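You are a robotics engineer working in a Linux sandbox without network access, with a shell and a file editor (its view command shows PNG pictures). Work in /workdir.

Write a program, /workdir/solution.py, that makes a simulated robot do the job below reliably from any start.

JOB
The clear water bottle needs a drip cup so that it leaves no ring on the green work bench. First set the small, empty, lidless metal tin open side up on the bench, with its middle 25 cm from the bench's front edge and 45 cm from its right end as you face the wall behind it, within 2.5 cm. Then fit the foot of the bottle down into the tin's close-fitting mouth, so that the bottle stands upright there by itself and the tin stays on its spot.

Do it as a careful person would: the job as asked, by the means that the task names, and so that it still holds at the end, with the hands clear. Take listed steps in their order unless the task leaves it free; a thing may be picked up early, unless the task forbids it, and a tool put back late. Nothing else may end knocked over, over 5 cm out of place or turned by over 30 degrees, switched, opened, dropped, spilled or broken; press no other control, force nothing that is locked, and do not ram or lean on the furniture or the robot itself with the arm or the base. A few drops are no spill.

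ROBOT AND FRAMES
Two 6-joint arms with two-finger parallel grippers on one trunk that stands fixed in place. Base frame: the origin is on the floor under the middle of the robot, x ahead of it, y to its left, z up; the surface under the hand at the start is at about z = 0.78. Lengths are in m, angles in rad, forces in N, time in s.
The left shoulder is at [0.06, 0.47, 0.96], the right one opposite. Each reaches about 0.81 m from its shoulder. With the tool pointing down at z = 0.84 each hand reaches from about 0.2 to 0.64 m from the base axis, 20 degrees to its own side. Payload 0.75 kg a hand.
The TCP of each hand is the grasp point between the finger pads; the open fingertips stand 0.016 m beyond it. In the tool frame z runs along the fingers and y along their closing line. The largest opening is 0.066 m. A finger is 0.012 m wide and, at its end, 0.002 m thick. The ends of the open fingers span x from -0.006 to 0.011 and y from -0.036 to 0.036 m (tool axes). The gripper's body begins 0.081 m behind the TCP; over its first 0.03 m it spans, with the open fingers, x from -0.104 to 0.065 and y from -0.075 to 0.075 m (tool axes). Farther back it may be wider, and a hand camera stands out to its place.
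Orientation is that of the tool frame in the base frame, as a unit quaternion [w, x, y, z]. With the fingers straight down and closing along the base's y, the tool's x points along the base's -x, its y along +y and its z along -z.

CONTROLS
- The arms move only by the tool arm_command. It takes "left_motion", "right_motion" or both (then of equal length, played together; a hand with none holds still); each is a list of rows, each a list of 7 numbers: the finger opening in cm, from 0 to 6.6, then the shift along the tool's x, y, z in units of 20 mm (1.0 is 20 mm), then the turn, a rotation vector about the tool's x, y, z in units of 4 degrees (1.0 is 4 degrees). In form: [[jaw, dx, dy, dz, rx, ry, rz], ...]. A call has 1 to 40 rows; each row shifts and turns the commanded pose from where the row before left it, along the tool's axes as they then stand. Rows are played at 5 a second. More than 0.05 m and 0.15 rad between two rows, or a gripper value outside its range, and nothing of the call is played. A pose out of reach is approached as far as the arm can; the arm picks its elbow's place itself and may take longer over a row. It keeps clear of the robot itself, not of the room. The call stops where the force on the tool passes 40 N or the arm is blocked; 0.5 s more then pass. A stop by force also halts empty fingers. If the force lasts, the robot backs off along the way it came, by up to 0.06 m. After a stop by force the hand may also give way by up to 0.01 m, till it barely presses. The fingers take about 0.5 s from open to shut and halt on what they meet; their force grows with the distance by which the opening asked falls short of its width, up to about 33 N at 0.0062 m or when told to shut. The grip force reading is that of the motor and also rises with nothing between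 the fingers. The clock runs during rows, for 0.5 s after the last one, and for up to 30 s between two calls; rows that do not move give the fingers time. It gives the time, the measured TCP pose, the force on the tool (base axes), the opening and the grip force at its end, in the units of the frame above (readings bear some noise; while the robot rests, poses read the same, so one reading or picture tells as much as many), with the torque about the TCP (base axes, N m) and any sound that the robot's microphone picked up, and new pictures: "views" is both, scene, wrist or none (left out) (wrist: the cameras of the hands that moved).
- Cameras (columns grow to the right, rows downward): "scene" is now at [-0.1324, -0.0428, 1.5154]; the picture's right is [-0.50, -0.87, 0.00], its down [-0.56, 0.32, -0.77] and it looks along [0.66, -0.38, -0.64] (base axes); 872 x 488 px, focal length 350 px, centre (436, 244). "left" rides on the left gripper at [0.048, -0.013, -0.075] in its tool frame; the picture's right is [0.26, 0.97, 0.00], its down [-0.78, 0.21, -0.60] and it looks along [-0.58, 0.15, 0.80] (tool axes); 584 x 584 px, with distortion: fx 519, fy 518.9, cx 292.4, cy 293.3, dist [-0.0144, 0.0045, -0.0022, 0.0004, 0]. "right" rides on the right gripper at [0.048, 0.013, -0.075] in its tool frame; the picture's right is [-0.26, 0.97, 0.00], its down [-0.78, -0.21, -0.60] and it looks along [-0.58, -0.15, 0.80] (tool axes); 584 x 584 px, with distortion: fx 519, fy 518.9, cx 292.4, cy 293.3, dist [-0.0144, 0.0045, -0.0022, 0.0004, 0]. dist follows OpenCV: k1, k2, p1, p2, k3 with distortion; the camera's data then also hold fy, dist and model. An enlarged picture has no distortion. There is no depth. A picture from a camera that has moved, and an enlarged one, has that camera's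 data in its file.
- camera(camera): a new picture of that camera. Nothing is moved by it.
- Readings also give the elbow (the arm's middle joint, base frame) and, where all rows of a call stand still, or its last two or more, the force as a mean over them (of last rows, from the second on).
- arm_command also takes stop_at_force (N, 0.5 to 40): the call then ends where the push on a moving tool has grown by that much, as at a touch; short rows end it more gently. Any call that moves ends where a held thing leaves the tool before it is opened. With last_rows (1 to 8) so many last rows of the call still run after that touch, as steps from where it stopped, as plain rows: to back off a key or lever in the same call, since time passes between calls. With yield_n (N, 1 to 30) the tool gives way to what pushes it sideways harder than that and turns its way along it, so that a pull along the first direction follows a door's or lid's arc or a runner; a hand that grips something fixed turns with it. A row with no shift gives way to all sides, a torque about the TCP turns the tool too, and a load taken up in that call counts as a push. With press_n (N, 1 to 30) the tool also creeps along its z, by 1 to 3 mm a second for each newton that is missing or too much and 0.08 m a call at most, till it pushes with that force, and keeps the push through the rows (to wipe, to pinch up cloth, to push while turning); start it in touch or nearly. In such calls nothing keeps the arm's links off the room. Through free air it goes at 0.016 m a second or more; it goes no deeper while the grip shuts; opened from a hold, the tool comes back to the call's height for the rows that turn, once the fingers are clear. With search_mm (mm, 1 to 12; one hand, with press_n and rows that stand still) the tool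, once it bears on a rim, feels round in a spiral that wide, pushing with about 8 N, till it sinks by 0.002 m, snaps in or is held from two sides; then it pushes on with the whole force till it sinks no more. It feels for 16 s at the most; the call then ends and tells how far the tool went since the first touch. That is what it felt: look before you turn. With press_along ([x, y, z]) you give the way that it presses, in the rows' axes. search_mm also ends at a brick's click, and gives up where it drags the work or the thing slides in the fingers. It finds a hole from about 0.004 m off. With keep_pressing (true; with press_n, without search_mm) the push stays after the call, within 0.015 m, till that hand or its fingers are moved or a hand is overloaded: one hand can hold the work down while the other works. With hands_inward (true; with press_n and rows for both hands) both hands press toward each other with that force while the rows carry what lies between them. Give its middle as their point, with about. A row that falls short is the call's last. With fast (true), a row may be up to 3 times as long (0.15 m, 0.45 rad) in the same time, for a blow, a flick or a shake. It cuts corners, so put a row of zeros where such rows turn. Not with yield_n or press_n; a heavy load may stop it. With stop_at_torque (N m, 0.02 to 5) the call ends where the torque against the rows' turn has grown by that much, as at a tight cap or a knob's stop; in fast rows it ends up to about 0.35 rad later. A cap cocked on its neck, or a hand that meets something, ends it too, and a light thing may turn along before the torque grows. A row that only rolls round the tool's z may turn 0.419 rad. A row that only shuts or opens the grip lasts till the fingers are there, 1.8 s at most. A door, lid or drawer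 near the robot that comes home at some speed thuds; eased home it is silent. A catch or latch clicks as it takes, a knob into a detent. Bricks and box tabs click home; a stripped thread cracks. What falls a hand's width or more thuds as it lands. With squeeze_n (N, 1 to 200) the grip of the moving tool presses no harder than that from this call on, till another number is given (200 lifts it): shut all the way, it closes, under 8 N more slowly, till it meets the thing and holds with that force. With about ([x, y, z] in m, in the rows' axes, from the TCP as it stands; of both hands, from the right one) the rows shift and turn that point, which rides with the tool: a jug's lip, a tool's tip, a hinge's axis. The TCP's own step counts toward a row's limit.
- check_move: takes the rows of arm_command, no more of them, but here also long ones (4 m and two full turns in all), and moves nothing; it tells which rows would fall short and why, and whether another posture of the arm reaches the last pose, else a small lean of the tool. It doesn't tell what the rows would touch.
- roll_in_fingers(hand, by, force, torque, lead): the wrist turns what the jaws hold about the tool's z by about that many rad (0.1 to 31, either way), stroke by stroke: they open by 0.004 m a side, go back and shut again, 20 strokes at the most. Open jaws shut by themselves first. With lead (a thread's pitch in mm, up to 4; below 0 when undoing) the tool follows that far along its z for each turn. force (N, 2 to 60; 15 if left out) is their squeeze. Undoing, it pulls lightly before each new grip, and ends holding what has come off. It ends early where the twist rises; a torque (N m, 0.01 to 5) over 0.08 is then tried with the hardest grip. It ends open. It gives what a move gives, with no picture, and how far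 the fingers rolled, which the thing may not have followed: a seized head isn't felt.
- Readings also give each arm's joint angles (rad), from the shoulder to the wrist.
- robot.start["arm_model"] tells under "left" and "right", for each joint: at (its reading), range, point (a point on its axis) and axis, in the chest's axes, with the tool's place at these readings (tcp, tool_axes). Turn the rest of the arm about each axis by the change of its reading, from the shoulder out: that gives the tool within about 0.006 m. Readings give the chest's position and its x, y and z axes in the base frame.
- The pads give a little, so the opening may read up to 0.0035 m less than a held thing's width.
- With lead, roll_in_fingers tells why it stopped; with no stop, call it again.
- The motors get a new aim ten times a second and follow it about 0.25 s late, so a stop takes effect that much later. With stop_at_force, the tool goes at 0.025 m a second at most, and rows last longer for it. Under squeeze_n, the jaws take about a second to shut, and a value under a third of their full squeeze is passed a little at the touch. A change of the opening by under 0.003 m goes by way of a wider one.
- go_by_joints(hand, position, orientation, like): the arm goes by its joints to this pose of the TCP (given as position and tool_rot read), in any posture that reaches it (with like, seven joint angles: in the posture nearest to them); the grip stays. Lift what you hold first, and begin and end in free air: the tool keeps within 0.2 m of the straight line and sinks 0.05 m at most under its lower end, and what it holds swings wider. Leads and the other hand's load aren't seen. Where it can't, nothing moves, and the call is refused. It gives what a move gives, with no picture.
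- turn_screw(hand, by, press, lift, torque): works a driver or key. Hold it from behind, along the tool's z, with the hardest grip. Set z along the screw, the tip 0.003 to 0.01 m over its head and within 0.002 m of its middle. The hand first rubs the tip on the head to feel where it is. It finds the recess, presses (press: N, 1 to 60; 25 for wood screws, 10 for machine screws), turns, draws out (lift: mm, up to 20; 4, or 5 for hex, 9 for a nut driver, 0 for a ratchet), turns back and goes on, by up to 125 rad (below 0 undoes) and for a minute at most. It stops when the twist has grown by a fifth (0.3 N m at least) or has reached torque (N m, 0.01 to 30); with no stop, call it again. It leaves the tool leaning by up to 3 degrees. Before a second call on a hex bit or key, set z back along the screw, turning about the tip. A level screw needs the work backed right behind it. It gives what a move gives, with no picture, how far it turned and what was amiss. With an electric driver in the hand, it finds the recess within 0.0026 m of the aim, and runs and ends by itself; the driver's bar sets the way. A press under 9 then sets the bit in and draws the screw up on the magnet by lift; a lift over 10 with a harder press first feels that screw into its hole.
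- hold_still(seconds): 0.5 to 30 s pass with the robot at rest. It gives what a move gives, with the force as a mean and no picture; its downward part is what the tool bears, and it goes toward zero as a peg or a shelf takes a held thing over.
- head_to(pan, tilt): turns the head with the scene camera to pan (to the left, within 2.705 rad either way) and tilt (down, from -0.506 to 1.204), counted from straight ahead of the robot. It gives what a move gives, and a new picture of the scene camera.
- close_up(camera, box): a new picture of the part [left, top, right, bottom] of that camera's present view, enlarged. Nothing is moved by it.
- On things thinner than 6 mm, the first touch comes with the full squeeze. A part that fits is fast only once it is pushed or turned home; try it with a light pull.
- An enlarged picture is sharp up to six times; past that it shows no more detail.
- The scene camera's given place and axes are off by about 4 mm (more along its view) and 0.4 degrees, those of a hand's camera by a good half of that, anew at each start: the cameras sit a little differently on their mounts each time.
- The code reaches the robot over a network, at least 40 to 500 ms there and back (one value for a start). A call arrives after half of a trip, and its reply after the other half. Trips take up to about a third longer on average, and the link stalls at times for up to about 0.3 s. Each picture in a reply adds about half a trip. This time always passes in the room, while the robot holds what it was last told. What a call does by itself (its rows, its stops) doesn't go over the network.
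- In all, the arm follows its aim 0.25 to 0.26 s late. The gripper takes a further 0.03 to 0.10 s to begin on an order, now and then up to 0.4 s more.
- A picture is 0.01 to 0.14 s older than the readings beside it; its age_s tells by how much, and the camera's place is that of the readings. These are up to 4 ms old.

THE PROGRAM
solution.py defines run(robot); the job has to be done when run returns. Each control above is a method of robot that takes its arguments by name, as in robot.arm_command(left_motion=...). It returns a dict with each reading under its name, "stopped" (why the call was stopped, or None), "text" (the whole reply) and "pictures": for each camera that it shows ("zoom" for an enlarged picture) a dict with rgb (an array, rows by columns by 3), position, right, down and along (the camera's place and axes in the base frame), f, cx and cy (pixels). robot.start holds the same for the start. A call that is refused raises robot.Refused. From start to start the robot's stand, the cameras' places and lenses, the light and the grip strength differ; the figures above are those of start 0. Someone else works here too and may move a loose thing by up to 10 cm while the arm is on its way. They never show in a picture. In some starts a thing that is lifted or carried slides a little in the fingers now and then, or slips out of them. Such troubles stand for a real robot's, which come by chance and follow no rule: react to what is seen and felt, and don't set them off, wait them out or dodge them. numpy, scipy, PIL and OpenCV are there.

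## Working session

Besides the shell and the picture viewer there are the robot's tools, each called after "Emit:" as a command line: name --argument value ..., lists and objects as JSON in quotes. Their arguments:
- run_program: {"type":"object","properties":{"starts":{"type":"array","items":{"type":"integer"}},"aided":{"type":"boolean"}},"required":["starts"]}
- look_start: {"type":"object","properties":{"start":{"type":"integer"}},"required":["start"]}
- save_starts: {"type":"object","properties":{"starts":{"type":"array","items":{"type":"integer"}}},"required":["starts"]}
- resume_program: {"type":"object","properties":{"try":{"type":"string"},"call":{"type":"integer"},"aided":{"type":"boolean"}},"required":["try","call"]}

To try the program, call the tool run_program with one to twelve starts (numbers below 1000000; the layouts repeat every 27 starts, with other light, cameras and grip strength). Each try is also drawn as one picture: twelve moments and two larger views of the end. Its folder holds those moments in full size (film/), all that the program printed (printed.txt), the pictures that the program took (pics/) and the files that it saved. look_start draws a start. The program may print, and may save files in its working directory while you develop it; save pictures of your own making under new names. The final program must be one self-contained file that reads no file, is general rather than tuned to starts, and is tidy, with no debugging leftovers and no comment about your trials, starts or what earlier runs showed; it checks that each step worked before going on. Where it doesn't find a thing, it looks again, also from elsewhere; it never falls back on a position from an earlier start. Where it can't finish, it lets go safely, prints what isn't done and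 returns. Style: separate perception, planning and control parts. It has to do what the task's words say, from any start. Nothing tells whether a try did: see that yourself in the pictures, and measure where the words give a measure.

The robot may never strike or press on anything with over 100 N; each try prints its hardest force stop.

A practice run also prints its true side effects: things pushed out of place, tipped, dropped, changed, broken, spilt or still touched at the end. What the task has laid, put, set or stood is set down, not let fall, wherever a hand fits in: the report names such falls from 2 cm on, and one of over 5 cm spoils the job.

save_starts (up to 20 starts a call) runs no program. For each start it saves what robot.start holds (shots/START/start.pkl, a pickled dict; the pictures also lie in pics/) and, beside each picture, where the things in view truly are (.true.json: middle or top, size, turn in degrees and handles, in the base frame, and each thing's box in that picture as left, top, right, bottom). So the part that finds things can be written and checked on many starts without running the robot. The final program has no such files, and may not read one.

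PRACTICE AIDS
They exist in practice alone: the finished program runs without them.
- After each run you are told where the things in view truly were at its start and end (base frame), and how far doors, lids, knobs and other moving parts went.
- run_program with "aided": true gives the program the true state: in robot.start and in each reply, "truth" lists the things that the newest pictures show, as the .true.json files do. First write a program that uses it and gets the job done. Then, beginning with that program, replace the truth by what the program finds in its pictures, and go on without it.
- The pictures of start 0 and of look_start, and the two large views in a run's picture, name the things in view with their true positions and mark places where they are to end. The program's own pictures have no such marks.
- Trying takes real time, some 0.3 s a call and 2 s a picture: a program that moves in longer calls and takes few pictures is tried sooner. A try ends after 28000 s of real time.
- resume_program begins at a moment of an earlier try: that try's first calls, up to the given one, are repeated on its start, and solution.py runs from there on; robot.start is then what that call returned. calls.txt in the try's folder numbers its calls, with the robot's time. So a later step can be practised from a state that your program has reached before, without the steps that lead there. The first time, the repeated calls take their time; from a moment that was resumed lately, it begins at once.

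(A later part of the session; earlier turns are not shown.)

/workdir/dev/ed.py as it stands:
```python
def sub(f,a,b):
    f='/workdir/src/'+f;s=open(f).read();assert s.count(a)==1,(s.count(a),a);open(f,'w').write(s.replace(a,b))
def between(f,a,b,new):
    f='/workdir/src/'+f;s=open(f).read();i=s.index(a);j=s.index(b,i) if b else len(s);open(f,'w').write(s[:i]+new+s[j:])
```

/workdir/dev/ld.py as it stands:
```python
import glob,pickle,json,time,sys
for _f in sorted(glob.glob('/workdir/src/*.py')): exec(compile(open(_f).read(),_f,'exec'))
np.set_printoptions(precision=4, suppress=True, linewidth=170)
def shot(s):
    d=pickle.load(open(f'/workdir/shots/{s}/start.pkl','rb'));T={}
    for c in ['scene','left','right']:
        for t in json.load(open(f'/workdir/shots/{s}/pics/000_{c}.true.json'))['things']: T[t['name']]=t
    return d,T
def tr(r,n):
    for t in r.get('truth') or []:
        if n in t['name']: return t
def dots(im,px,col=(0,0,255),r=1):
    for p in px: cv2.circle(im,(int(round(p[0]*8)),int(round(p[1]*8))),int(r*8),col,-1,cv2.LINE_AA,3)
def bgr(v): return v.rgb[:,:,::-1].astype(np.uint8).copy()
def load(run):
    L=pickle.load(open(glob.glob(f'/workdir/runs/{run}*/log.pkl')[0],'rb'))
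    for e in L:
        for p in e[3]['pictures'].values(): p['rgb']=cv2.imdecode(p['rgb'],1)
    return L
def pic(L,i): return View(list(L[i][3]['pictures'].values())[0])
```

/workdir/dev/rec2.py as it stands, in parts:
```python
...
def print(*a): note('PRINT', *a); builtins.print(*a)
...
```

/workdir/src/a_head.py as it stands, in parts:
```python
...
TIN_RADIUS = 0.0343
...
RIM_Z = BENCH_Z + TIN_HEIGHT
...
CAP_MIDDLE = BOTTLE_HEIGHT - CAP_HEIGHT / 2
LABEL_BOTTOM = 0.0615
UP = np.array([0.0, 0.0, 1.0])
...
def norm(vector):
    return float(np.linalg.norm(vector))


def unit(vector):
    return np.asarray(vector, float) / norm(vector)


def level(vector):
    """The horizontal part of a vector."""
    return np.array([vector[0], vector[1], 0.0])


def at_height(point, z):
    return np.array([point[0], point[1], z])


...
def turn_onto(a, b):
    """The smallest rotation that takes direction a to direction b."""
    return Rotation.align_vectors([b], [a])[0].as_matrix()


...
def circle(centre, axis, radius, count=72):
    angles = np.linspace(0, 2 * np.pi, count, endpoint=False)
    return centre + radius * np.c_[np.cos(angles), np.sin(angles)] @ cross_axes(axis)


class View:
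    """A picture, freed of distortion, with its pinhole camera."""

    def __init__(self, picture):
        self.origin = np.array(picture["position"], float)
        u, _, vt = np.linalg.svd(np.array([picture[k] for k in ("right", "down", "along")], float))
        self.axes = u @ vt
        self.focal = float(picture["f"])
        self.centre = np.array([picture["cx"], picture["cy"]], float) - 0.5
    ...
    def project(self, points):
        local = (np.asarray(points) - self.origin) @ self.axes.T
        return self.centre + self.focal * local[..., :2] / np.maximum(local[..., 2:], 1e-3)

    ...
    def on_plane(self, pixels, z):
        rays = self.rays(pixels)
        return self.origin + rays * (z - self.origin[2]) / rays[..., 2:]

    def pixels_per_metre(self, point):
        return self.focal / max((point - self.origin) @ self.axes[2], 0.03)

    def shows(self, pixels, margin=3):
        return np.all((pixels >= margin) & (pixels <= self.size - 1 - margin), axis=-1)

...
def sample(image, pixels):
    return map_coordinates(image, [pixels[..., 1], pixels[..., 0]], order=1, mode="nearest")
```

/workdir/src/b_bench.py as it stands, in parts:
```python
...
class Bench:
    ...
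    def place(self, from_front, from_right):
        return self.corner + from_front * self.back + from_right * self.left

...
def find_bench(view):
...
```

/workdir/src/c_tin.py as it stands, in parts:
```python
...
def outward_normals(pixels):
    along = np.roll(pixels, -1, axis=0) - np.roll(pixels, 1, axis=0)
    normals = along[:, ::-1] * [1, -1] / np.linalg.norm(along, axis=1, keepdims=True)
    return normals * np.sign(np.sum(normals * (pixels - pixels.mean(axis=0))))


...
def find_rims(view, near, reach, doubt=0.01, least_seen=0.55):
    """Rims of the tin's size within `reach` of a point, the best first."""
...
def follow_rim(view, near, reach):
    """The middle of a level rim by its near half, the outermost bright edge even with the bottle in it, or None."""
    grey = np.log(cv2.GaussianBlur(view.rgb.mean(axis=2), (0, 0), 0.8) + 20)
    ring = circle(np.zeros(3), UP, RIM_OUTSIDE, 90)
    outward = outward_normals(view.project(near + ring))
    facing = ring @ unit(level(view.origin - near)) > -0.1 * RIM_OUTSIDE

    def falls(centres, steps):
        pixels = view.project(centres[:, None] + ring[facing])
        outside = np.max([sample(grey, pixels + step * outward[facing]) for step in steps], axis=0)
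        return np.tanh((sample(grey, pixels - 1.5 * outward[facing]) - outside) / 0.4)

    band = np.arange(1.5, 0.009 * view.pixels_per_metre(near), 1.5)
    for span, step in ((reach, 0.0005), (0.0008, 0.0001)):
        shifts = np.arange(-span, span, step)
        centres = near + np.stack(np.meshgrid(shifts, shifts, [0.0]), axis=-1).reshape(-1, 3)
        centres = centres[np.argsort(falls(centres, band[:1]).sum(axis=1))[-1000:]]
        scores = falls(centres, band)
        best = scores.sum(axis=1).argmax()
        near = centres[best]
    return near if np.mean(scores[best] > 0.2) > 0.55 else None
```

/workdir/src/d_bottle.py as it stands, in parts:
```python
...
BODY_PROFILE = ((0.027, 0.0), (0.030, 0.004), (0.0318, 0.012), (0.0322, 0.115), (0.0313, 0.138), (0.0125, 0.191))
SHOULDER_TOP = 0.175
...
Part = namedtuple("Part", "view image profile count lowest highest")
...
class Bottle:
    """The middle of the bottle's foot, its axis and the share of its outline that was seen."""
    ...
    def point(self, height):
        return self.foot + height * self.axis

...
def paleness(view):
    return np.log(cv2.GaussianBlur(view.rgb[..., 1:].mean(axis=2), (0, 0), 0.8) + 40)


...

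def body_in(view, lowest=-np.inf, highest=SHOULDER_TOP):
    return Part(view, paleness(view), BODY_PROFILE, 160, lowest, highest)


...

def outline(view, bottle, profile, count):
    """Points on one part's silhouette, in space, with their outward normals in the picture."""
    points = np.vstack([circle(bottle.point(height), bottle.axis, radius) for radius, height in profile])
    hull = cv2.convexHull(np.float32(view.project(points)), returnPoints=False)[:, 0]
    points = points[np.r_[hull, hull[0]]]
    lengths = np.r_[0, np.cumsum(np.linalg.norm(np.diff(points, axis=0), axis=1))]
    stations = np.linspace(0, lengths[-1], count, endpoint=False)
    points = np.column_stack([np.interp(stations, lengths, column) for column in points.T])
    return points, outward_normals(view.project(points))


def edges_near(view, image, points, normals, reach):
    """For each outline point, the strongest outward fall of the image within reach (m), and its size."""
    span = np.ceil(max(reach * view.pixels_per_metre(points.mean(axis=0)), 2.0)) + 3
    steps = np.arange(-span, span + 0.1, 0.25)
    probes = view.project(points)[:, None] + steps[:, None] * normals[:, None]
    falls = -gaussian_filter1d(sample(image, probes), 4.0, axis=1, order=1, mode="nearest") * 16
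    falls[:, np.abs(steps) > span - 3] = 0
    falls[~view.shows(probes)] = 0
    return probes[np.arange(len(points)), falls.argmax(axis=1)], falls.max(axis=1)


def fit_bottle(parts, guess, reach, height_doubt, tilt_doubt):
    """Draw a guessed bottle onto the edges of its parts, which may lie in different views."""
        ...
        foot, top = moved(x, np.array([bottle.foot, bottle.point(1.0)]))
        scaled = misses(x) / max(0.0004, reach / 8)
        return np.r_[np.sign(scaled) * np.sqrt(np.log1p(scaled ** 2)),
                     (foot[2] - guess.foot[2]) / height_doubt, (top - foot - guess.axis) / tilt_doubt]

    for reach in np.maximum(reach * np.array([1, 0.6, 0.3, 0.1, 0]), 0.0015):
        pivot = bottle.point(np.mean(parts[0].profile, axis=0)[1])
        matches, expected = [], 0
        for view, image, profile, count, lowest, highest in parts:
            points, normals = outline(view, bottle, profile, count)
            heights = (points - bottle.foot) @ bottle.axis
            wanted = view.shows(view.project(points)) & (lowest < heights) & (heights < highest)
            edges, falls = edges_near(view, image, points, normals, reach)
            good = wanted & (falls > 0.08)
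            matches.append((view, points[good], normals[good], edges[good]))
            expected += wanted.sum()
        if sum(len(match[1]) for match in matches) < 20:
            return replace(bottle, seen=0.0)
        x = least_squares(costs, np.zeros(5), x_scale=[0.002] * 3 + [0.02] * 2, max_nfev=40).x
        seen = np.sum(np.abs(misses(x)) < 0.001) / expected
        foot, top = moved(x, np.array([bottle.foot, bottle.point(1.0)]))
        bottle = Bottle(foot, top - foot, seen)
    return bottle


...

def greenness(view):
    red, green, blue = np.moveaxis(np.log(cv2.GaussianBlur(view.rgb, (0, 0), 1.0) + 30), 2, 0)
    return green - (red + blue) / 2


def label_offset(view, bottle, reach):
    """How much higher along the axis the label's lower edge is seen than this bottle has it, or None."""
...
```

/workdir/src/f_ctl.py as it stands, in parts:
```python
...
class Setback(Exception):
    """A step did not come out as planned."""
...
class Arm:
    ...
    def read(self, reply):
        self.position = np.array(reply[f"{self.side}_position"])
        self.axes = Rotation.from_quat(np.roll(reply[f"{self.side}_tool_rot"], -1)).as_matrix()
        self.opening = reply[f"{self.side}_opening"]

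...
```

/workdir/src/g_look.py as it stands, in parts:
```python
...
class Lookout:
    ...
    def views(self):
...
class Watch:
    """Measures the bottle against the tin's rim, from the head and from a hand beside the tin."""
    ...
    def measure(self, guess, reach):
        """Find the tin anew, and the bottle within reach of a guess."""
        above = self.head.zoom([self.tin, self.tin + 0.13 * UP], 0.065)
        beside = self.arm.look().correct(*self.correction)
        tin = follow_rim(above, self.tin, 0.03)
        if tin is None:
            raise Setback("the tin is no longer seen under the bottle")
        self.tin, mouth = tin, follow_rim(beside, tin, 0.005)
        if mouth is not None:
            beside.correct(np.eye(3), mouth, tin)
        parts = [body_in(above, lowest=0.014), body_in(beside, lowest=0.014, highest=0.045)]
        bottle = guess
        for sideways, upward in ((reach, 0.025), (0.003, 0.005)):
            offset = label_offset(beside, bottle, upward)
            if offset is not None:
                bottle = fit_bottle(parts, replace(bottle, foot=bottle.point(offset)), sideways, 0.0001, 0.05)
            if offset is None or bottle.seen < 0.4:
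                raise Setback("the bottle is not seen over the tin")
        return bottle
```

View /workdir/runs/035_start3/film.png

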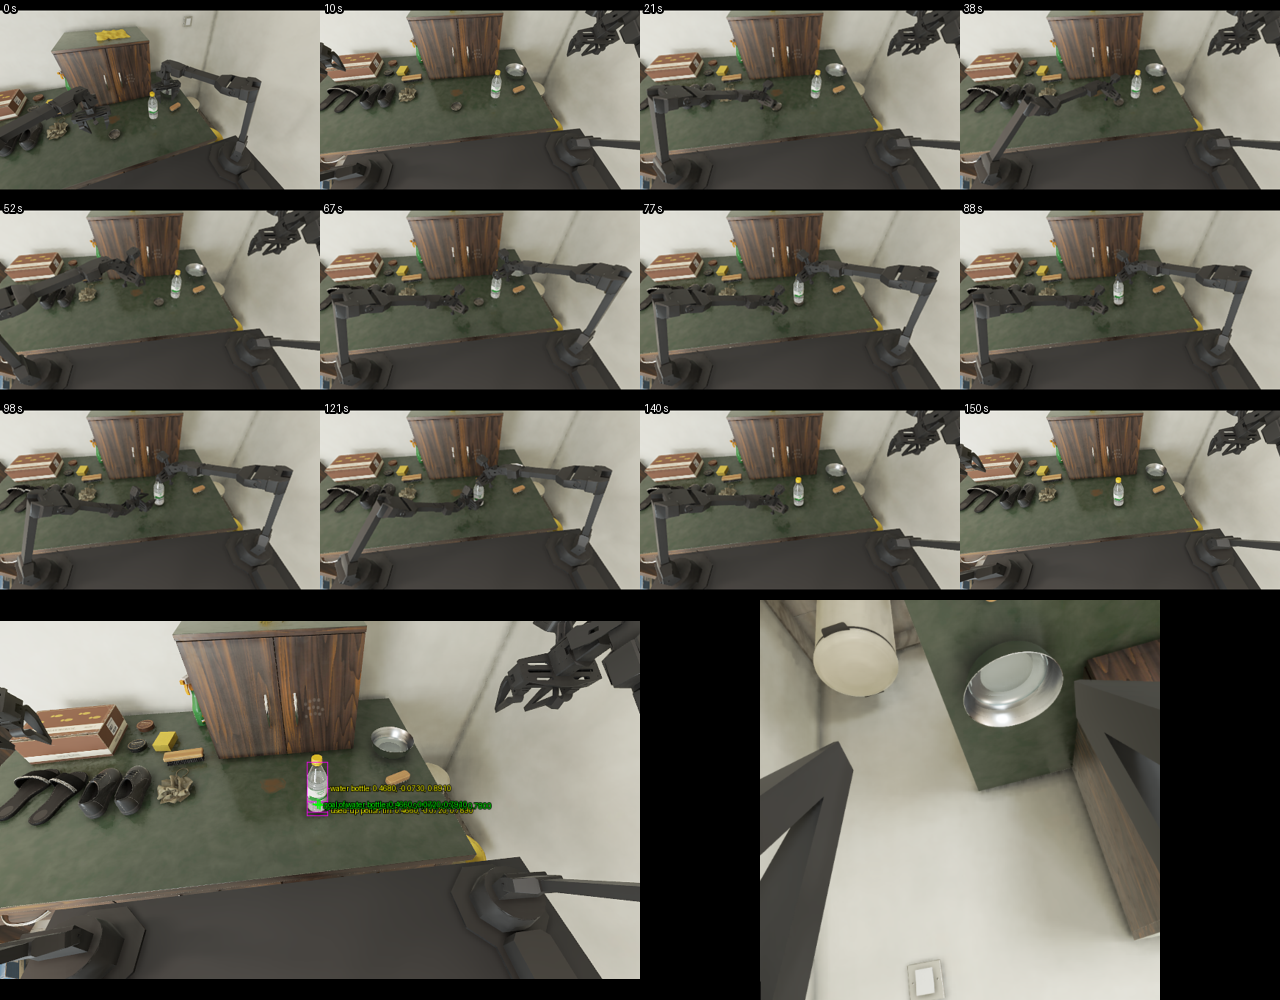

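```bash
cd /workdir; mkdir -p keep; cat src/*.py > keep/v1.py; dev/tr 035_start3 | cut -c1-190 | grep -v "TRUE.*measure" | sed -n '3,200p' | grep -v "park/park"
```

```text
#4 TRUE __init__/face tin [0.45 0.08 0.789] 0 bottle [0.53 -0.2 0.886] 0 gap [80 -280 -19] [0 0]
#4 SEE find_bench [0.4685 -0.0704 0.78 ]
#5 TRUE bottle/views/zoom tin [0.45 0.08 0.789] 0 bottle [0.53 -0.2 0.886] 0 gap [80 -280 -19] [0 0]
#5 SEE find_standing_bottle [0.5195 -0.1938 0.7796] [-0.1 0.5] 0.96
#6 TRUE tin/views/zoom tin [0.45 0.08 0.789] 0 bottle [0.53 -0.2 0.886] 0 gap [80 -280 -19] [0 0]
#6 SEE find_rims [[0.4518 0.0839 0.7845] [0.2 0.5] 0.96]
#7 TRUE tin/tin_near/zoom tin [0.45 0.08 0.789] 0 bottle [0.53 -0.2 0.886] 0 gap [80 -280 -19] [0 0]
#7 SEE find_rims [[0.4485 0.0833 0.7885] [0.3 0.1] 1.0]
#8 MOVE 15.2 l place_tin/descend_to/move [0.4157 0.1123 1.0635] open 0.0659 0.1 F [-10 10 -4] 
#9 MOVE 17.7 l place_tin/descend_to/move [0.4156 0.1052 0.8556] open 0.0659 0.0 F [0 -2 6] 
#10 TRUE place_tin/look tin [0.45 0.08 0.789] 0 bottle [0.53 -0.2 0.886] 0 gap [80 -280 -19] [0 0]
#10 SEE find_rims [[0.44  0.0727 0.8032] [-3.4 -1 ] 1.0]
#11 MOVE 20.6 l place_tin/settle/nudge [0.4591 0.0967 0.8304] open 0.0659 0.0 F [-11 10 3] 
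#12 TRUE place_tin/look tin [0.45 0.08 0.789] 0 bottle [0.53 -0.2 0.886] 0 gap [80 -280 -19] [0 0]
#12 SEE find_rims [[0.4369 0.0746 0.8025] [-0.6 -0.2] 0.49]
#13 MOVE 22.8 l place_tin/settle/nudge [0.461 0.098 0.8089] open 0.04 0.0 F [1 -0 6] 
#14 MOVE 24.3 l place_tin/grip [0.4609 0.0988 0.8086] open 0.0029 25.0 F [-3 2 4] 
#15 MOVE 25.6 l place_tin/carry/glide [0.458 0.1002 0.8144] open 0.0025 24.9 F [8 -6 -9] 
#16 MOVE 27.0 l place_tin/carry/settle/nudge [0.458 0.1 0.8151] open 0.0025 25.0 F [4 -4 -8] 
#17 MOVE 28.3 l place_tin/carry/settle/nudge [0.4597 0.0989 0.8194] open 0.0025 24.8 F [10 -7 -8] 
#18 MOVE 32.3 l place_tin/carry/glide [0.4899 -0.0599 0.8195] open 0.0025 25.0 F [-16 20 3] 
#19 MOVE 33.6 l place_tin/carry/glide [0.4896 -0.0595 0.8085] open 0.0025 24.9 F [0 1 5] 
#20 MOVE 35.1 l place_tin/grip [0.4894 -0.0589 0.805] open 0.0176 0.2 F [-15 19 4] 
#21 MOVE 36.7 l place_tin/glide [0.4896 -0.0602 0.8361] open 0.0176 0.0 F [0 -1 -9] 
#26 TRUE bottle/views/zoom tin [0.472 -0.073 0.789] 0 bottle [0.53 -0.2 0.886] 0 gap [58 -127 -19] [0 0]
#26 SEE find_standing_bottle [0.5195 -0.1938 0.7795] [-0.1 0.5] 0.96
#27 TRUE tin/views/zoom tin [0.472 -0.073 0.789] 0 bottle [0.53 -0.2 0.886] 0 gap [58 -127 -19] [0 0]
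#27 SEE find_rims [[0.4753 -0.0702 0.7836] [0.5 0.2] 0.99]
#28 TRUE tin/tin_near/zoom tin [0.472 -0.073 0.789] 0 bottle [0.53 -0.2 0.886] 0 gap [58 -127 -19] [0 0]
#28 SEE find_rims [[0.4702 -0.07  0.7895] [0.3 0.2] 0.99]
#29 MOVE 52.2 l __init__/take_post/descend_to/move [0.3966 0.0222 1.0632] open 0.0659 0.1 F [-9 14 -5] 
#30 MOVE 54.6 l __init__/take_post/descend_to/move [0.3992 0.0177 0.8884] open 0.0659 0.1 F [1 -2 6] 
#31 MOVE 56.5 l __init__/take_post/settle/nudge [0.3972 0.0193 0.8457] open 0.0659 0.1 F [-2 2 5] 
#32 TRUE __init__/look tin [0.472 -0.073 0.789] 0 bottle [0.53 -0.2 0.886] 0 gap [58 -127 -19] [0 0]
#32 SEE find_rims [[0.4552 -0.0835 0.8056] [-3.7 -0.4] 0.86]
#33 MOVE 60.4 r take_bottle/move [0.4666 -0.2252 1.0392] open 0.0659 0.1 F [-9 -6 -2] 
#34 TRUE take_bottle/look tin [0.472 -0.073 0.789] 0 bottle [0.53 -0.2 0.886] 0 gap [58 -127 -19] [0 0]
#34 SEE find_cap [0.5263 -0.1948 0.9901] [-3.9 0.4] 1.0
#35 MOVE 63.0 r take_bottle/settle/nudge [0.4976 -0.2099 1.013] open 0.0659 0.0 F [-11 -8 -1] 
#36 MOVE 64.3 r take_bottle/settle/nudge [0.497 -0.2092 1.0108] open 0.0659 0.1 F [-4 -0 1] 
#37 TRUE take_bottle/look tin [0.472 -0.073 0.789] 0 bottle [0.53 -0.2 0.886] 0 gap [58 -127 -19] [0 0]
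#37 SEE find_cap [0.5248 -0.1941 0.9894] [-4.1 0 ] 1.0
#38 MOVE 66.7 r take_bottle/settle/nudge [0.5231 -0.1942 0.9858] open 0.0659 0.1 F [-12 -9 -0] 
#39 TRUE take_bottle/look tin [0.472 -0.073 0.789] 0 bottle [0.53 -0.2 0.886] 0 gap [58 -127 -19] [0 0]
#39 SEE find_cap [0.524  -0.1941 0.989 ] [-5.2 -0.7] 1.0
#40 MOVE 68.8 r take_bottle/grip [0.524 -0.1935 0.9865] open 0.0277 24.8 F [-11 -8 0] 
#41 MOVE 70.2 r carry_bottle/carry/glide [0.5247 -0.1936 1.0179] open 0.0277 24.7 F [-1 2 -14] 
#42 MOVE 71.9 r carry_bottle/carry/settle/nudge [0.5246 -0.1943 1.0178] open 0.0277 24.7 F [1 2 1] 
#43 MOVE 75.5 r carry_bottle/carry/glide [0.4661 -0.0684 1.0168] open 0.0277 24.8 F [-11 -11 -5] 
#44 MOVE 76.8 r carry_bottle/carry/settle/nudge [0.4682 -0.0697 1.0163] open 0.0277 25.4 F [-1 3 1] 
#46 SEE measure gap [19.7 -0.9 14.7] [-9.3 0.6] 0.82 guess [1.4 0.7 11.3] tin [0.472 -0.073 0.789] 0 bottle [0.475 -0.074 0.916] 1 gap [3 0 12] [0 -0.6]
#47 MOVE 79.5 r enter_mouth/nudge [0.4649 -0.0679 1.0153] open 0.0277 25.2 F [-14 -12 -8] 
#49 SEE measure gap [-11.8 4.2 14.8] [-0.4 -0.5] 0.88 guess [1.1 2  11.8] tin [0.472 -0.073 0.789] 0 bottle [0.464 -0.07 0.917] 4 gap [-16 6 13] [4.4 -1.7]
#50 MOVE 82.0 r enter_mouth/nudge [0.4761 -0.0703 1.0116] open 0.0277 25.0 F [-14 -11 -8] 
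#52 SEE measure gap [-2.3 2  10.4] [0.5 -0.3] 0.89 guess [-1.6 1.6 11.1] tin [0.472 -0.073 0.789] 0 bottle [0.475 -0.073 0.913] 4 gap [-5 2 9] [4.4 -1.1]
#53 MOVE 84.5 r enter_mouth/nudge [0.4783 -0.0703 1.0059] open 0.0277 24.8 F [2 3 3] 
#55 SEE measure gap [-0.7 1.3 2.1] [1.7 -0.6] 0.92 guess [2.4 2.4 4.7] tin [0.472 -0.073 0.789] 0 bottle [0.478 -0.074 0.905] 4 gap [-1 1 1] [3.8 -1.1]
#56 MOVE 87.0 r enter_mouth/glide [0.4789 -0.0706 1.002] open 0.0277 25.1 F [1 2 4] 
#58 SEE measure gap [1.6 0.9 -0.2] [0.7 -0.4] 0.94 guess [0  1.2 -1.8] tin [0.472 -0.073 0.79] 1 bottle [0.479 -0.074 0.903] 4 gap [-0 1 -2] [3.9 -1.1]
#59 MOVE 89.5 r enter_mouth/glide [0.4759 -0.07 1.0005] open 0.0277 25.1 F [17 15 -3] 
#61 SEE measure gap [-0.2 1.5 -1.4] [0.2 -0.6] 0.92 guess [-0.2 1.4 -1.7] tin [0.472 -0.073 0.789] 0 bottle [0.476 -0.073 0.902] 4 gap [-3 2 -2] [3.9 -1.1]
#62 MOVE 92.5 r enter_mouth/press_together [0.4753 -0.0706 0.9998] open 0.0277 25.1 F [-2 -2 2] 
#64 SEE measure gap [0.4 -0.5 -2.1] [-0.5 0 ] 0.96 guess [-1.4 -0.2 -2.1] tin [0.473 -0.073 0.79] 1 bottle [0.476 -0.075 0.901] 3 gap [-3 -1 -4] [3.3 -0.6]
#64 PRINT The foot is 2 mm deep and the bottle leans 0.5 degrees.
#65 MOVE 96.6 l seat/take_body/move [0.4094 -0.0128 0.9137] open 0.0659 0.1 F [1 -0 7] 
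#66 MOVE 98.3 l seat/take_body/settle/nudge [0.4157 -0.0314 0.8952] open 0.0659 0.1 F [-8 11 6] 
#67 MOVE 99.7 l seat/take_body/settle/nudge [0.4165 -0.0303 0.8919] open 0.0659 0.1 F [-0 2 4] 
#68 TRUE seat/take_body/look tin [0.471 -0.075 0.789] 0 bottle [0.476 -0.076 0.9] 3 gap [-0 -1 -4] [2.8 0 ]
#68 SEE mount_error [-3.5 1.2 2 ]
#68 SEE find_label [0.4533 -0.0885 0.865 ] near [0.4571 -0.084  0.865 ]
#69 MOVE 102.2 l seat/take_body/settle/nudge [0.4334 -0.0625 0.8869] open 0.0659 0.0 F [-9 13 4] 
#70 TRUE seat/take_body/look tin [0.471 -0.076 0.789] 0 bottle [0.476 -0.076 0.9] 3 gap [-0 1 -4] [2.8 -0.6]
#70 SEE find_label [0.4561 -0.0882 0.8648] near [0.4533 -0.0885 0.865 ]
#71 MOVE 103.9 l seat/take_body/settle/nudge [0.4431 -0.0717 0.8826] open 0.0659 0.0 F [-10 13 5] 
#72 MOVE 105.3 l seat/take_body/settle/nudge [0.4441 -0.0702 0.8805] open 0.0659 0.1 F [2 -3 4] 
#73 MOVE 106.6 l seat/take_body/settle/nudge [0.4428 -0.0709 0.8799] open 0.0659 0.1 F [-2 2 4] 
#74 MOVE 108.3 l seat/take_body/settle/nudge [0.4572 -0.091 0.8768] open 0.0659 0.0 F [-12 14 6] 
#75 MOVE 109.9 l seat/take_body/grip [0.4577 -0.0911 0.8764] open 0.058 24.5 F [-10 13 5] 
#76 MOVE 112.4 l seat/press_home/press_together [0.4536 -0.0893 0.864] open 0.0576 23.7 F [3 -8 18] 
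#76 MOVE 112.4 r seat/press_home/press_together [0.4713 -0.0723 0.9872] open 0.0274 25.4 F [2 3 18] 
#77 MOVE 120.5 l seat/press_home/press_together [0.451 -0.0884 0.8499] open 0.0587 24.8 F [-2 -1 18] 
#77 MOVE 120.5 r seat/press_home/press_together [0.465 -0.0687 0.9833] open 0.0277 24.9 F [-12 -6 16] 
#78 MOVE 122.9 l seat/press_home/ease_off [0.452 -0.0885 0.8507] open 0.058 24.3 F [-4 9 6] 
#78 MOVE 122.9 r seat/press_home/ease_off [0.4662 -0.0674 0.9845] open 0.0274 25.5 F [6 4 7] 
#79 MOVE 124.5 l seat/let_go/grip [0.4513 -0.0892 0.8507] open 0.0659 0.1 F [-3 5 3] 
#80 MOVE 126.6 l seat/glide [0.4176 -0.0422 0.8666] open 0.0659 0.0 F [10 -12 -10] 
#81 MOVE 129.6 l seat/take_post/move [0.396 0.0218 0.8505] open 0.0659 0.1 F [-1 -1 -10] 
#82 MOVE 131.3 l seat/take_post/settle/nudge [0.3983 0.0179 0.8486] open 0.0659 0.1 F [1 -2 6] 
#84 SEE measure gap [-9.1 0.7 -12.9] [2.8 -0.4] 0.72 guess [-6.1 -0.4 -17.4] tin [0.466 -0.072 0.789] 0 bottle [0.469 -0.073 0.891] 2 gap [-0 0 -13] [1.7 -0.6]
#84 PRINT The foot is 13 mm deep and the bottle leans 2.9 degrees.
#85 MOVE 134.4 r seat/park/let_go/grip [0.4659 -0.0674 0.9844] open 0.0655 0.1 F [4 3 2] 
#86 MOVE 136.2 r seat/park/move [0.4289 -0.106 1.0618] open 0.0655 0.1 F [13 11 2] 
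#87 MOVE 139.9 r seat/park/move [0.3294 -0.4718 1.2159] open 0.0655 0.0 F [-3 2 -12] 
#89 SEE measure gap [-8  0.8 -13 ] [2.1 -0.3] 0.86 guess [-8.9 0.6 -12.9] tin [0.466 -0.072 0.789] 0 bottle [0.468 -0.073 0.891] 1 gap [1 0 -13] [0.6 -0.6]
#89 PRINT The foot is 13 mm deep and the bottle leans 2.1 degrees.
#93 TRUE bottle/views/zoom tin [0.466 -0.072 0.789] 0 bottle [0.468 -0.073 0.891] 1 
#93 SEE find_standing_bottle [0.4618 -0.0685 0.7814] [-0.1 -0 ] 0.87
#94 TRUE tin_round/zoom tin [0.466 -0.072 0.789] 0 bottle [0.468 -0.073 0.891] 1 
#94 PRINT Done: the bottle stands in the tin 23.6 cm from the front edge and 45.0 cm from the right end.
```

```bash
cd /workdir && cat > dev/meas.py <<'E'
exec(open('/workdir/dev/ld.py').read())
class Fake:
    def __init__(s,v): s.v=v
    def zoom(s,*a): return s.v
    def look(s): return s.v
def cases(run):
    L=load(run);w=None
    for i,(n,wh,kw,r) in enumerate(L):
        if wh.endswith('tin_near/zoom'):
            v=pic(L,i);t=tr(r,'used-up');rr=find_rims(v,at_height(t['centre'],RIM_Z),.04,.01,.3)
            if rr: tin=v.on_plane(v.project(rr[0].centre),RIM_Z);off=level(tin-t['centre'])
        if wh.endswith('__init__/look'):
            rims=find_rims(pic(L,i),tin,.06,.1,.4)
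            if not rims: continue
            w=Watch.__new__(Watch);w.tin=tin;w.correction=(turn_onto(rims[0].axis,UP),rims[0].centre,tin);first=True
        if wh.endswith('measure/look'):
            r=L[i-1][3]
            if not(tr(r,'lid') and tr(r,'used-up')): r=L[i][3]
            mid=np.array(tr(r,'water bottle')['centre']);ax=unit(np.array(tr(r,'lid')['centre'])-mid) if tr(r,'lid') else UP;tt=at_height(tr(r,'used-up')['centre'],RIM_Z);gap=mid-.1065*ax-tt
            w.head,w.arm=Fake(pic(L,i-1)),Fake(pic(L,i));yield i,w,gap,ax,tt+off,(.02 if first else .006 if 'enter' in wh else .012);first=False
if __name__=='__main__':
  rng=np.random.default_rng(1);show=[int(x) for x in sys.argv[2:]]
  for run in sys.argv[1].split(','):
    E=[]
    for i,w,gap,ax,tt,reach in cases(run):
        if show and i not in show: continue
        g=Bottle(tt+gap+rng.normal(0,.0015,3),unit(ax+rng.normal(0,.012,3)))
        try: b=w.measure(g,reach)
        except Setback as s: print(i,s);b=g
        E.append(np.r_[i,1e3*(b.foot-w.tin-gap),np.degrees(b.axis-ax)[:2],1e3*(w.tin-tt)[:2],b.seen])
        if show:
            for k,v in enumerate((w.head.v,w.arm.v)):
                im=bgr(v);dots(im,v.project(outline(v,b,BODY_PROFILE,120)[0]),r=1.5);dots(im,v.project(circle(w.tin,UP,TIN_RADIUS,40)),(255,0,0),r=1.5);dots(im,v.project(circle(b.point(LABEL_BOTTOM),b.axis,.032,40)),(255,0,255),r=1.5)
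                if k==0: im=im[:,im.shape[1]//2-150:im.shape[1]//2+150]
                cv2.imwrite(f'/workdir/my/t{i}_{k}.png',im)
    if not E: continue
    E=np.array(E);print(run,len(E),'median',np.median(E,0)[1:].round(1),'std',E.std(0)[1:].round(1));bad=(np.abs(E[:,1:8]-np.median(E[:,1:8],0))>[2.5,2.5,2,1.8,1.8,2,2]).any(1)
    if bad.any(): print(E[bad].round(1))
E
python3 dev/meas.py 035_start3,035_start4,035_start5; python3 dev/meas.py 035_start3 46 89 >/dev/null; python3 - <<'E'
import cv2,numpy as np
ims=[cv2.imread(f'/workdir/my/t{i}_{k}.png') for i in (46,89) for k in (0,1)]
ims=[cv2.resize(i,None,fx=584/i.shape[0],fy=584/i.shape[0]) for i in ims]
cv2.imwrite('/workdir/my/m1.png',np.hstack(ims))
E
```

```text
035_start3 9 median [ 2.8 -0.1  0.9 -3.4  0.6  1.   0.   0.9] std [4.7 0.6 0.7 2.1 0.2 0.3 0.2 0. ]
[[46.  16.9 -1.   2.6 -9.5  1.2  0.7  0.   0.8]]
035_start4 9 median [ 0.2 -0.   0.9 -0.6 -0.1 -0.5 -0.2  0.9] std [0.7 0.6 0.4 0.2 0.1 0.4 0.3 0. ]
035_start5 9 median [ 0.6  0.2  0.4 -0.3 -0.4 -0.4 -0.1  0.9] std [1.  0.9 0.5 0.4 0.2 0.2 0.3 0. ]
```

View /workdir/my/m1.png

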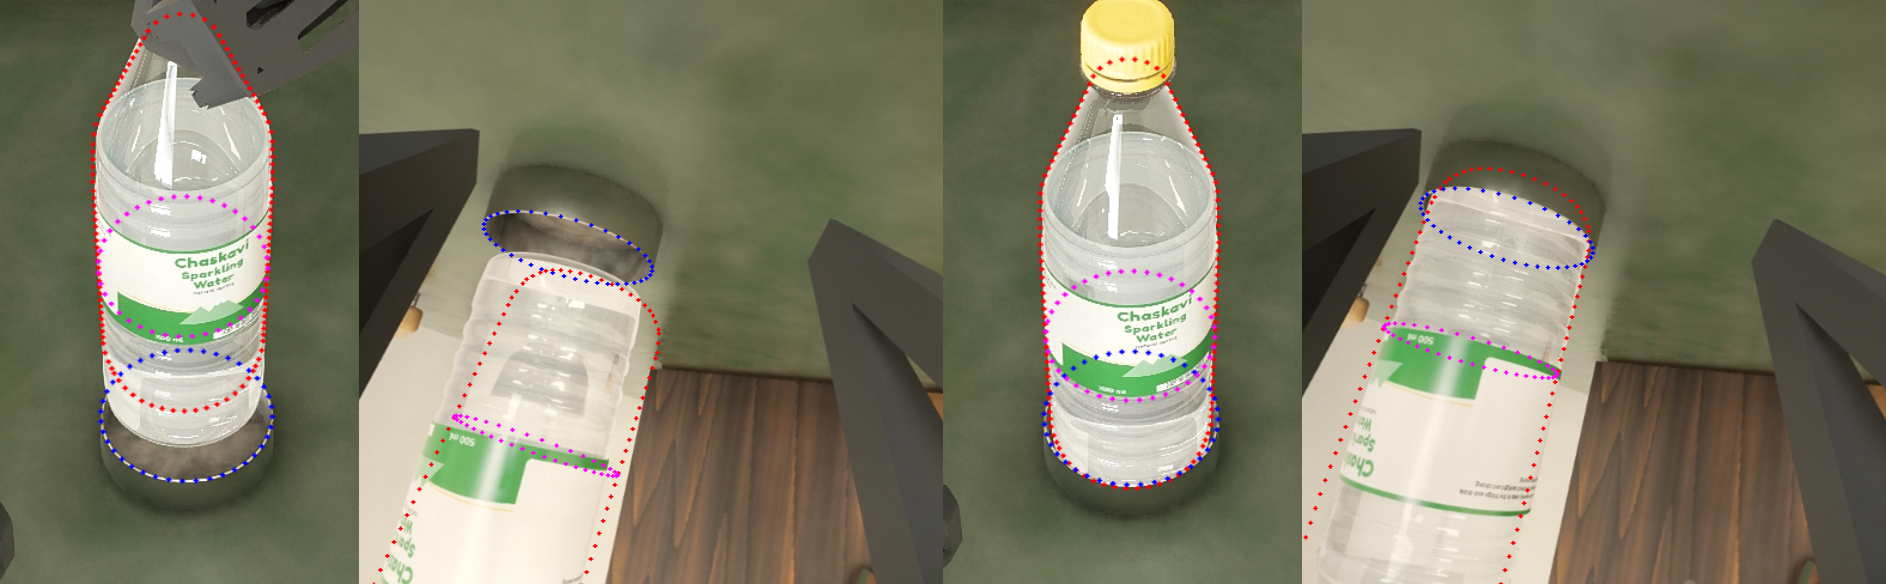

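```bash
cd /workdir && python3 - <<'E'
exec(open('dev/ed.py').read())
sub('d_bottle.py','''def body_in(view, lowest=-np.inf, highest=SHOULDER_TOP):
    return Part(view, paleness(view), BODY_PROFILE, 160, lowest, highest)
''','''def body_in(view, count=160, lowest=-np.inf, highest=SHOULDER_TOP):
    return Part(view, paleness(view), BODY_PROFILE, count, lowest, highest)
''')
between('d_bottle.py','def outline(','def edges_near(','''def outline(part, bottle):
    """The points that count on one part's silhouette, in space, with their outward normals in the picture."""
    points = np.vstack([circle(bottle.point(height), bottle.axis, radius) for radius, height in part.profile])
    hull = cv2.convexHull(np.float32(part.view.project(points)), returnPoints=False)[:, 0]
    points = points[np.r_[hull, hull[0]]]
    lengths = np.r_[0, np.cumsum(np.linalg.norm(np.diff(points, axis=0), axis=1))]
    stations = np.linspace(0, lengths[-1], part.count, endpoint=False)
    points = np.column_stack([np.interp(stations, lengths, column) for column in points.T])
    pixels, heights = part.view.project(points), (points - bottle.foot) @ bottle.axis
    counts = part.view.shows(pixels) & (part.lowest < heights) & (heights < part.highest)
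    return points[counts], outward_normals(pixels)[counts]


''')
between('d_bottle.py','        for view, image, profile, count, lowest, highest in parts:','        if sum(len(match[1])','''        for part in parts:
            points, normals = outline(part, bottle)
            if len(points):
                edges, falls = edges_near(part.view, part.image, points, normals, reach)
                matches.append((part.view, *(values[falls > 0.08] for values in (points, normals, edges))))
                expected += len(points)
''')
sub('d_bottle.py','''

def greenness(view):''','''
def find_foot(views, guess, reach):
    """The bottle swung about its cap so that its sides, just over the tin, meet the edges in all the views."""
    span = np.maximum(RIM_Z + np.array([0.004, 0.042]) - guess.foot[2], [0.011, 0.028])
    parts, shifts, scores = [body_in(view, 500, *span) for view in views], level_grid(reach, 0.0005), 0
    for part in parts:
        points, normals = outline(part, guess)
        pixels = part.view.project(points + shifts[:, None])
        across = 0.001 * part.view.pixels_per_metre(guess.foot) * normals
        scores += np.tanh((sample(part.image, pixels - across) - sample(part.image, pixels + across)) / 0.4).sum(axis=1)
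    fit = fit_bottle(parts, replace(guess, foot=guess.foot + shifts[scores.argmax()]), 0.002, 0.0001, 0.001)
    axis = unit(guess.cap - fit.point(span.mean()))
    return Bottle(fit.point(span.mean()) - span.mean() * axis, axis, fit.seen)


def greenness(view):''')
sub('a_head.py','''class View:''','''def level_grid(reach, step):
    """Level shifts that cover a square."""
    steps = np.arange(-reach, reach, step)
    return np.stack(np.meshgrid(steps, steps, [0.0]), axis=-1).reshape(-1, 3)


class View:''')
sub('c_tin.py','''        shifts = np.arange(-span, span, step)
        centres = near + np.stack(np.meshgrid(shifts, shifts, [0.0]), axis=-1).reshape(-1, 3)
''','''        centres = near + level_grid(span, step)
''')
between('g_look.py','        parts = [body_in(above','','''        bottle = guess
        for sideways, upward in ((reach, 0.025), (0.003, 0.005)):
            offset = label_offset(beside, bottle, upward)
            if offset is not None:
                bottle = find_foot((above, beside), replace(bottle, foot=bottle.point(offset)), sideways)
            if offset is None or bottle.seen < 0.4:
                raise Setback("the bottle is not seen over the tin")
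        return bottle
''')
s=open('dev/meas.py').read()
s=s.replace("g=Bottle(tt+gap+rng.normal(0,.0015,3),unit(ax+rng.normal(0,.012,3)))","f=tt+gap+rng.uniform(-1,1,3)*[.012,.012,.005];g=Bottle(f,unit(tt+gap+CAP_MIDDLE*ax+[.003,.003,0]-f));reach=.02")
s=s.replace("outline(v,b,BODY_PROFILE,120)","outline(body_in(v),b)")
open('dev/meas.py','w').write(s)
E
time python3 dev/meas.py 035_start3,035_start4,035_start5,032_start1,032_start2
```

```text
035_start3 9 median [ 0.5 -0.3  0.2  0.4  0.9  1.   0.   1. ] std [1.  0.7 0.4 0.3 0.2 0.3 0.2 0. ]
035_start4 9 median [-0.5 -0.5  0.6  1.3  1.  -0.5 -0.2  1. ] std [0.7 0.6 0.4 0.2 0.1 0.4 0.3 0. ]
035_start5 9 median [ 0.  -0.5  0.4  0.9  1.  -0.4 -0.1  0.9] std [1.1 0.8 0.4 0.3 0.2 0.2 0.3 0. ]
032_start1 30 median [ 0.2 -0.6  0.7  0.7  1.   0.3 -0.1  1. ] std [0.8 0.7 0.3 0.2 0.2 0.3 0.4 0. ]
032_start2 13 median [-0.2  0.3  0.4  1.2  0.8 -1.  -0.1  1. ] std [0.5 0.4 0.3 0.1 0.1 0.2 0.1 0. ]
real	0m40.466s
user	0m39.090s
sys	0m1.572s
```

```bash
cd /workdir && cat > dev/spot.py <<'E'
exec(open('/workdir/dev/ld.py').read())
for run in sys.argv[1:]:
    L=load(run);goal=None;zs=[]
    for i,(n,wh,kw,r) in enumerate(L):
        if wh.endswith('__init__/face'):
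            B=find_bench(pic(L,i));goal=np.array(tr(r,'used-up')['centre'])+[.02,-.16,0];cam=pic(L,i).origin
        if wh.endswith('tin_near/zoom') and len(zs)<2:
            v=pic(L,i);t=tr(r,'used-up');rr=find_rims(v,at_height(t['centre'],RIM_Z),.04,.01,.3)
            tin=v.on_plane(v.project(rr[0].centre),RIM_Z);zs.append(rr[0].centre[2]-RIM_Z);off=level(tin-t['centre'])
    k=(cam[2]-RIM_Z)/(cam[2]-RIM_Z-np.mean(zs))
    print(run,'dz',np.round(1e3*np.array(zs),1),'off',(1e3*off[:2]).round(1),'err',(1e3*(B.place(.25,.45)-off-goal))[:2].round(1),'scaled',(1e3*(B.place(.25*k,.45*k)-off-goal))[:2].round(1),'dirs',B.back[1].round(4),B.left[0].round(4))
E
python3 dev/spot.py 032_start0 032_start1 032_start2 035_start3 035_start4 035_start5; for s in 4 5; do dev/tr 035_start$s | cut -c1-170 | grep -E "find_bench|tin_near|place_tin/grip|place_tin/look|press_home|SEE measure|find_cap|PRINT" ; done
```

```text
032_start0 dz [-6.4 -6.4] off [-12.8  -0.7] err [3.3 2.6] scaled [ 1.1 -1.4] dirs 0.0002 -0.0151
032_start1 dz [ 0.3 -0.7] off [-6.  8.] err [3.2 2.7] scaled [3.1 2.6] dirs -0.0003 -0.0105
032_start2 dz [7.4 7.8] off [11.7  1.4] err [ 3.5 -4.8] scaled [6.2 0.1] dirs 0.0011 -0.0019
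035_start3 dz [-9.6 -8.5] off [-8.9  3.7] err [7.5 5.9] scaled [4.4 0.2] dirs 0.0037 -0.0118
035_start4 dz [4.4 3.6] off [8.6 4. ] err [3.5 0.9] scaled [4.9 3.4] dirs -0.0026 0.0001
035_start5 dz [5.6 4.7] off [10.3  0.8] err [4.2 0.2] scaled [6.  3.5] dirs -0.0009 -0.0006
#3 SEE find_bench [0.4821 0.0248 0.78 ]
#6 TRUE tin/tin_near/zoom tin [0.45 0.18 0.789] 0 bottle [0.53 -0.1 0.886] 0 
#9 TRUE place_tin/look tin [0.45 0.18 0.789] 0 bottle [0.53 -0.1 0.886] 0 gap [80 -280 -19] [0 0]
#13 TRUE place_tin/look tin [0.45 0.18 0.789] 0 bottle [0.53 -0.1 0.886] 0 gap [80 -280 -19] [0 0]
#15 MOVE 24.3 l place_tin/grip [0.4665 0.211 0.8051] open 0.0031 31.4 F [3 -2 6] 
#20 MOVE 34.4 l place_tin/grip [0.4949 0.0472 0.8034] open 0.018 0.1 F [-8 7 4] 
#28 TRUE tin/tin_near/zoom tin [0.473 0.02 0.789] 0 bottle [0.53 -0.1 0.886] 0 
#34 SEE find_cap [0.5269 -0.1033 0.9916] [-2.4 0.1] 1.0
#38 SEE find_cap [0.5266 -0.1037 0.992 ] [-2.8 -0.5] 1.0
#40 SEE find_cap None
#40 PRINT Looking again: the bottle is not where it was.
#48 TRUE tin/tin_near/zoom tin [0.473 0.02 0.789] 0 bottle [0.53 -0.1 0.886] 0 
#54 SEE find_cap [0.5271 -0.1033 0.9915] [-2.3 -0.1] 1.0
#57 SEE find_cap [0.5264 -0.1036 0.9921] [-2.8 -0.5] 1.0
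#59 SEE find_cap [0.5267 -0.1036 0.9922] [-4  -0.8] 1.0
#68 SEE measure gap [7.7 2.3 4.9] [-1.1 0.3] 0.94 guess [1.3 2.1 9.9] tin [0.473 0.02 0.789] 0 bottle [0.48 0.023 0.909] 1 gap [8 2 5] [-0.6 0.6]
#71 SEE measure gap [0.3 2.4 8.4] [-1.2 0.3] 0.94 guess [-0  1.9 8 ] tin [0.473 0.02 0.789] 0 bottle [0.472 0.023 0.912] 1 gap [-1 2 8] [0 0.6]
#74 SEE measure gap [-2.2 -0.8 -0.4] [-0.3 0.6] 0.93 guess [-2.5 -1.1 -0 ] tin [0.473 0.02 0.789] 0 bottle [0.471 0.02 0.903] 1 gap [-3 -2 -1] [0.6 1.1]
#77 SEE measure gap [2.5 3  5.6] [-0.6 -0 ] 0.92 guess [2.1 2.9 5.3] tin [0.473 0.02 0.789] 0 bottle [0.476 0.023 0.909] 0 gap [3 3 4] [0 0]
#80 SEE measure gap [-0.8 0.5 3.3] [-0.1 -0.1] 0.92 guess [-0.2 0.4 3.4] tin [0.473 0.02 0.789] 0 bottle [0.473 0.021 0.907] 1 gap [-1 1 3] [0.6 0 ]
#83 SEE measure gap [0.1 0.6 -2.7] [-0.2 -0.2] 0.91 guess [0.1 0.9 -2.5] tin [0.474 0.02 0.789] 0 bottle [0.474 0.021 0.901] 0 gap [-1 1 -3] [0.6 0 ]
#86 SEE measure gap [0.3 0.5 -2.9] [-0.4 -0.5] 0.9 guess [0.8 0.3 -3.1] tin [0.474 0.021 0.789] 0 bottle [0.474 0.02 0.901] 0 gap [0 -1 -4] [0 0]
#86 PRINT The foot is 3 mm deep and the bottle leans 0.6 degrees.
#96 MOVE 145.9 l seat/press_home/press_together [0.4733 0.0212 0.8606] open 0.0584 30.1 F [8 -11 14] 
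#96 MOVE 145.9 r seat/press_home/press_together [0.4665 0.0144 0.9919] open 0.0295 30.4 F [1 4 18] 
#97 MOVE 153.9 l seat/press_home/press_together [0.4713 0.0202 0.855] open 0.0578 28.2 F [-5 2 20] 
#97 MOVE 153.9 r seat/press_home/press_together [0.4632 0.015 0.9901] open 0.0288 28.8 F [-11 -9 16] 
#98 MOVE 156.3 l seat/press_home/ease_off [0.4715 0.0201 0.8555] open 0.0578 27.8 F [-1 -0 0] 
#98 MOVE 156.3 r seat/press_home/ease_off [0.4641 0.015 0.9909] open 0.0288 28.6 F [7 7 5] 
#104 SEE measure gap [0.4 0.4 -13.3] [-0.5 -0.7] 0.88 guess [-2  -4.1 -15 ] tin [0.466 0.021 0.789] 0 bottle [0.467 0.02 0.891] 1 gap [1 0 -13] [0 -0.6]
#104 PRINT The foot is 13 mm deep and the bottle leans 0.9 degrees.
#109 SEE measure gap [0.8 0  -13.5] [-0.8 -0.1] 0.94 guess [0.5 0.2 -13.3] tin [0.466 0.021 0.789] 0 bottle [0.466 0.021 0.89] 0 gap [0 0 -15] [0 0]
#109 PRINT The foot is 13 mm deep and the bottle leans 0.9 degrees.
#114 PRINT Done: the bottle stands in the tin 24.1 cm from the front edge and 45.0 cm from the right end.
#3 SEE find_bench [0.4845 -0.029 0.78 ]
#6 TRUE tin/tin_near/zoom tin [0.45 0.13 0.789] 0 bottle [0.53 -0.15 0.886] 0 gap [80 -280 -19] [0 0]
#9 TRUE place_tin/look tin [0.45 0.13 0.789] 0 bottle [0.53 -0.15 0.886] 0 gap [80 -280 -19] [0 0]
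#12 TRUE place_tin/look tin [0.45 0.13 0.789] 0 bottle [0.53 -0.15 0.886] 0 gap [80 -280 -19] [0 0]
#14 MOVE 23.0 l place_tin/grip [0.4697 0.1616 0.8081] open 0.0028 23.7 F [2 -2 7] 
#18 MOVE 31.1 l place_tin/grip [0.4985 -0.0045 0.8079] open 0.018 0.2 F [-2 4 6] 
#26 TRUE tin/tin_near/zoom tin [0.476 -0.027 0.789] 0 bottle [0.53 -0.15 0.886] 0 gap [54 -123 -19] [0 0]
#32 SEE find_cap [0.5334 -0.1567 0.9846] [1.6 -4.3] 0.96
#35 SEE find_cap [0.5353 -0.1595 0.9858] [1.2 -4.8] 1.0
#37 SEE find_cap [0.5364 -0.1601 0.9864] [0.1 -5.5] 1.0
#44 SEE measure gap [9.6 -3.1 6.5] [-0.8 0.1] 0.94 guess [1.5 0.8 11 ] tin [0.476 -0.027 0.789] 0 bottle [0.483 -0.029 0.91] 0 gap [7 -2 5] [0 0]
#47 SEE measure gap [-0.1 1.2 6.3] [-0.2 0.1] 0.9 guess [-0.4 1.6 6.5] tin [0.476 -0.027 0.789] 0 bottle [0.475 -0.025 0.91] 0 gap [-1 1 6] [0 0.6]
#50 SEE measure gap [2.6 1.9 6.4] [-0.7 -0.2] 0.92 guess [2.5 2.2 6.5] tin [0.476 -0.027 0.789] 0 bottle [0.477 -0.025 0.91] 0 gap [2 1 6] [-0.6 0.6]
#53 SEE measure gap [1.9 1.5 4.6] [-0.7 -0.3] 0.89 guess [2.6 0.7 4.2] tin [0.476 -0.027 0.789] 0 bottle [0.476 -0.025 0.909] 0 gap [0 2 4] [0 0]
#56 SEE measure gap [1.1 -0.3 3.4] [-0.7 -0.1] 0.92 guess [-0  0.6 3.8] tin [0.476 -0.027 0.789] 0 bottle [0.476 -0.027 0.907] 0 gap [1 -1 3] [-0.6 0.6]
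#59 SEE measure gap [-0.2 1.3 -1.6] [-0.5 -0.2] 0.91 guess [0.7 1.3 -1.4] tin [0.476 -0.027 0.789] 0 bottle [0.475 -0.025 0.902] 0 gap [0 2 -2] [-0.6 0 ]
#62 SEE measure gap [0.2 0.1 -3.2] [-0.5 -0.2] 0.91 guess [-0.2 -1  -3.6] tin [0.475 -0.027 0.789] 0 bottle [0.475 -0.027 0.901] 0 gap [1 -1 -3] [-0.6 0.6]
#62 PRINT The foot is 3 mm deep and the bottle leans 0.5 degrees.
#72 MOVE 101.1 l seat/press_home/press_together [0.4798 -0.0217 0.8741] open 0.0576 23.4 F [9 -11 18] 
#72 MOVE 101.1 r seat/press_home/press_together [0.4696 -0.0286 0.9924] open 0.0272 23.3 F [0 9 20] 
#73 MOVE 109.2 l seat/press_home/press_together [0.4758 -0.0187 0.8554] open 0.0576 23.8 F [2 -7 16] 
#73 MOVE 109.2 r seat/press_home/press_together [0.4713 -0.0344 0.9797] open 0.0268 21.9 F [-10 -5 12] 
#74 MOVE 111.5 l seat/press_home/ease_off [0.476 -0.0188 0.8565] open 0.058 23.7 F [-4 4 1] 
#74 MOVE 111.5 r seat/press_home/ease_off [0.4722 -0.0341 0.9805] open 0.0272 23.2 F [-1 -1 1] 
#80 SEE measure gap [-1.8 0.6 -14.3] [-0.3 -1.8] 0.77 guess [-11.1 -8  -19.6] tin [0.47 -0.022 0.789] 1 bottle [0.467 -0.025 0.891] 2 gap [-1 -1 -13] [-1.1 -1.1]
#80 PRINT The foot is 14 mm deep and the bottle leans 1.8 degrees.
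#85 SEE measure gap [0.6 0.4 -13.2] [-1.1 -1.6] 0.97 guess [-2  0.7 -14.3] tin [0.47 -0.022 0.789] 0 bottle [0.468 -0.025 0.891] 1 gap [-1 -1 -13] [-0.6 -1.1]
#85 PRINT The foot is 13 mm deep and the bottle leans 1.9 degrees.
#90 PRINT Done: the bottle stands in the tin 24.5 cm from the front edge and 45.7 cm from the right end.
```

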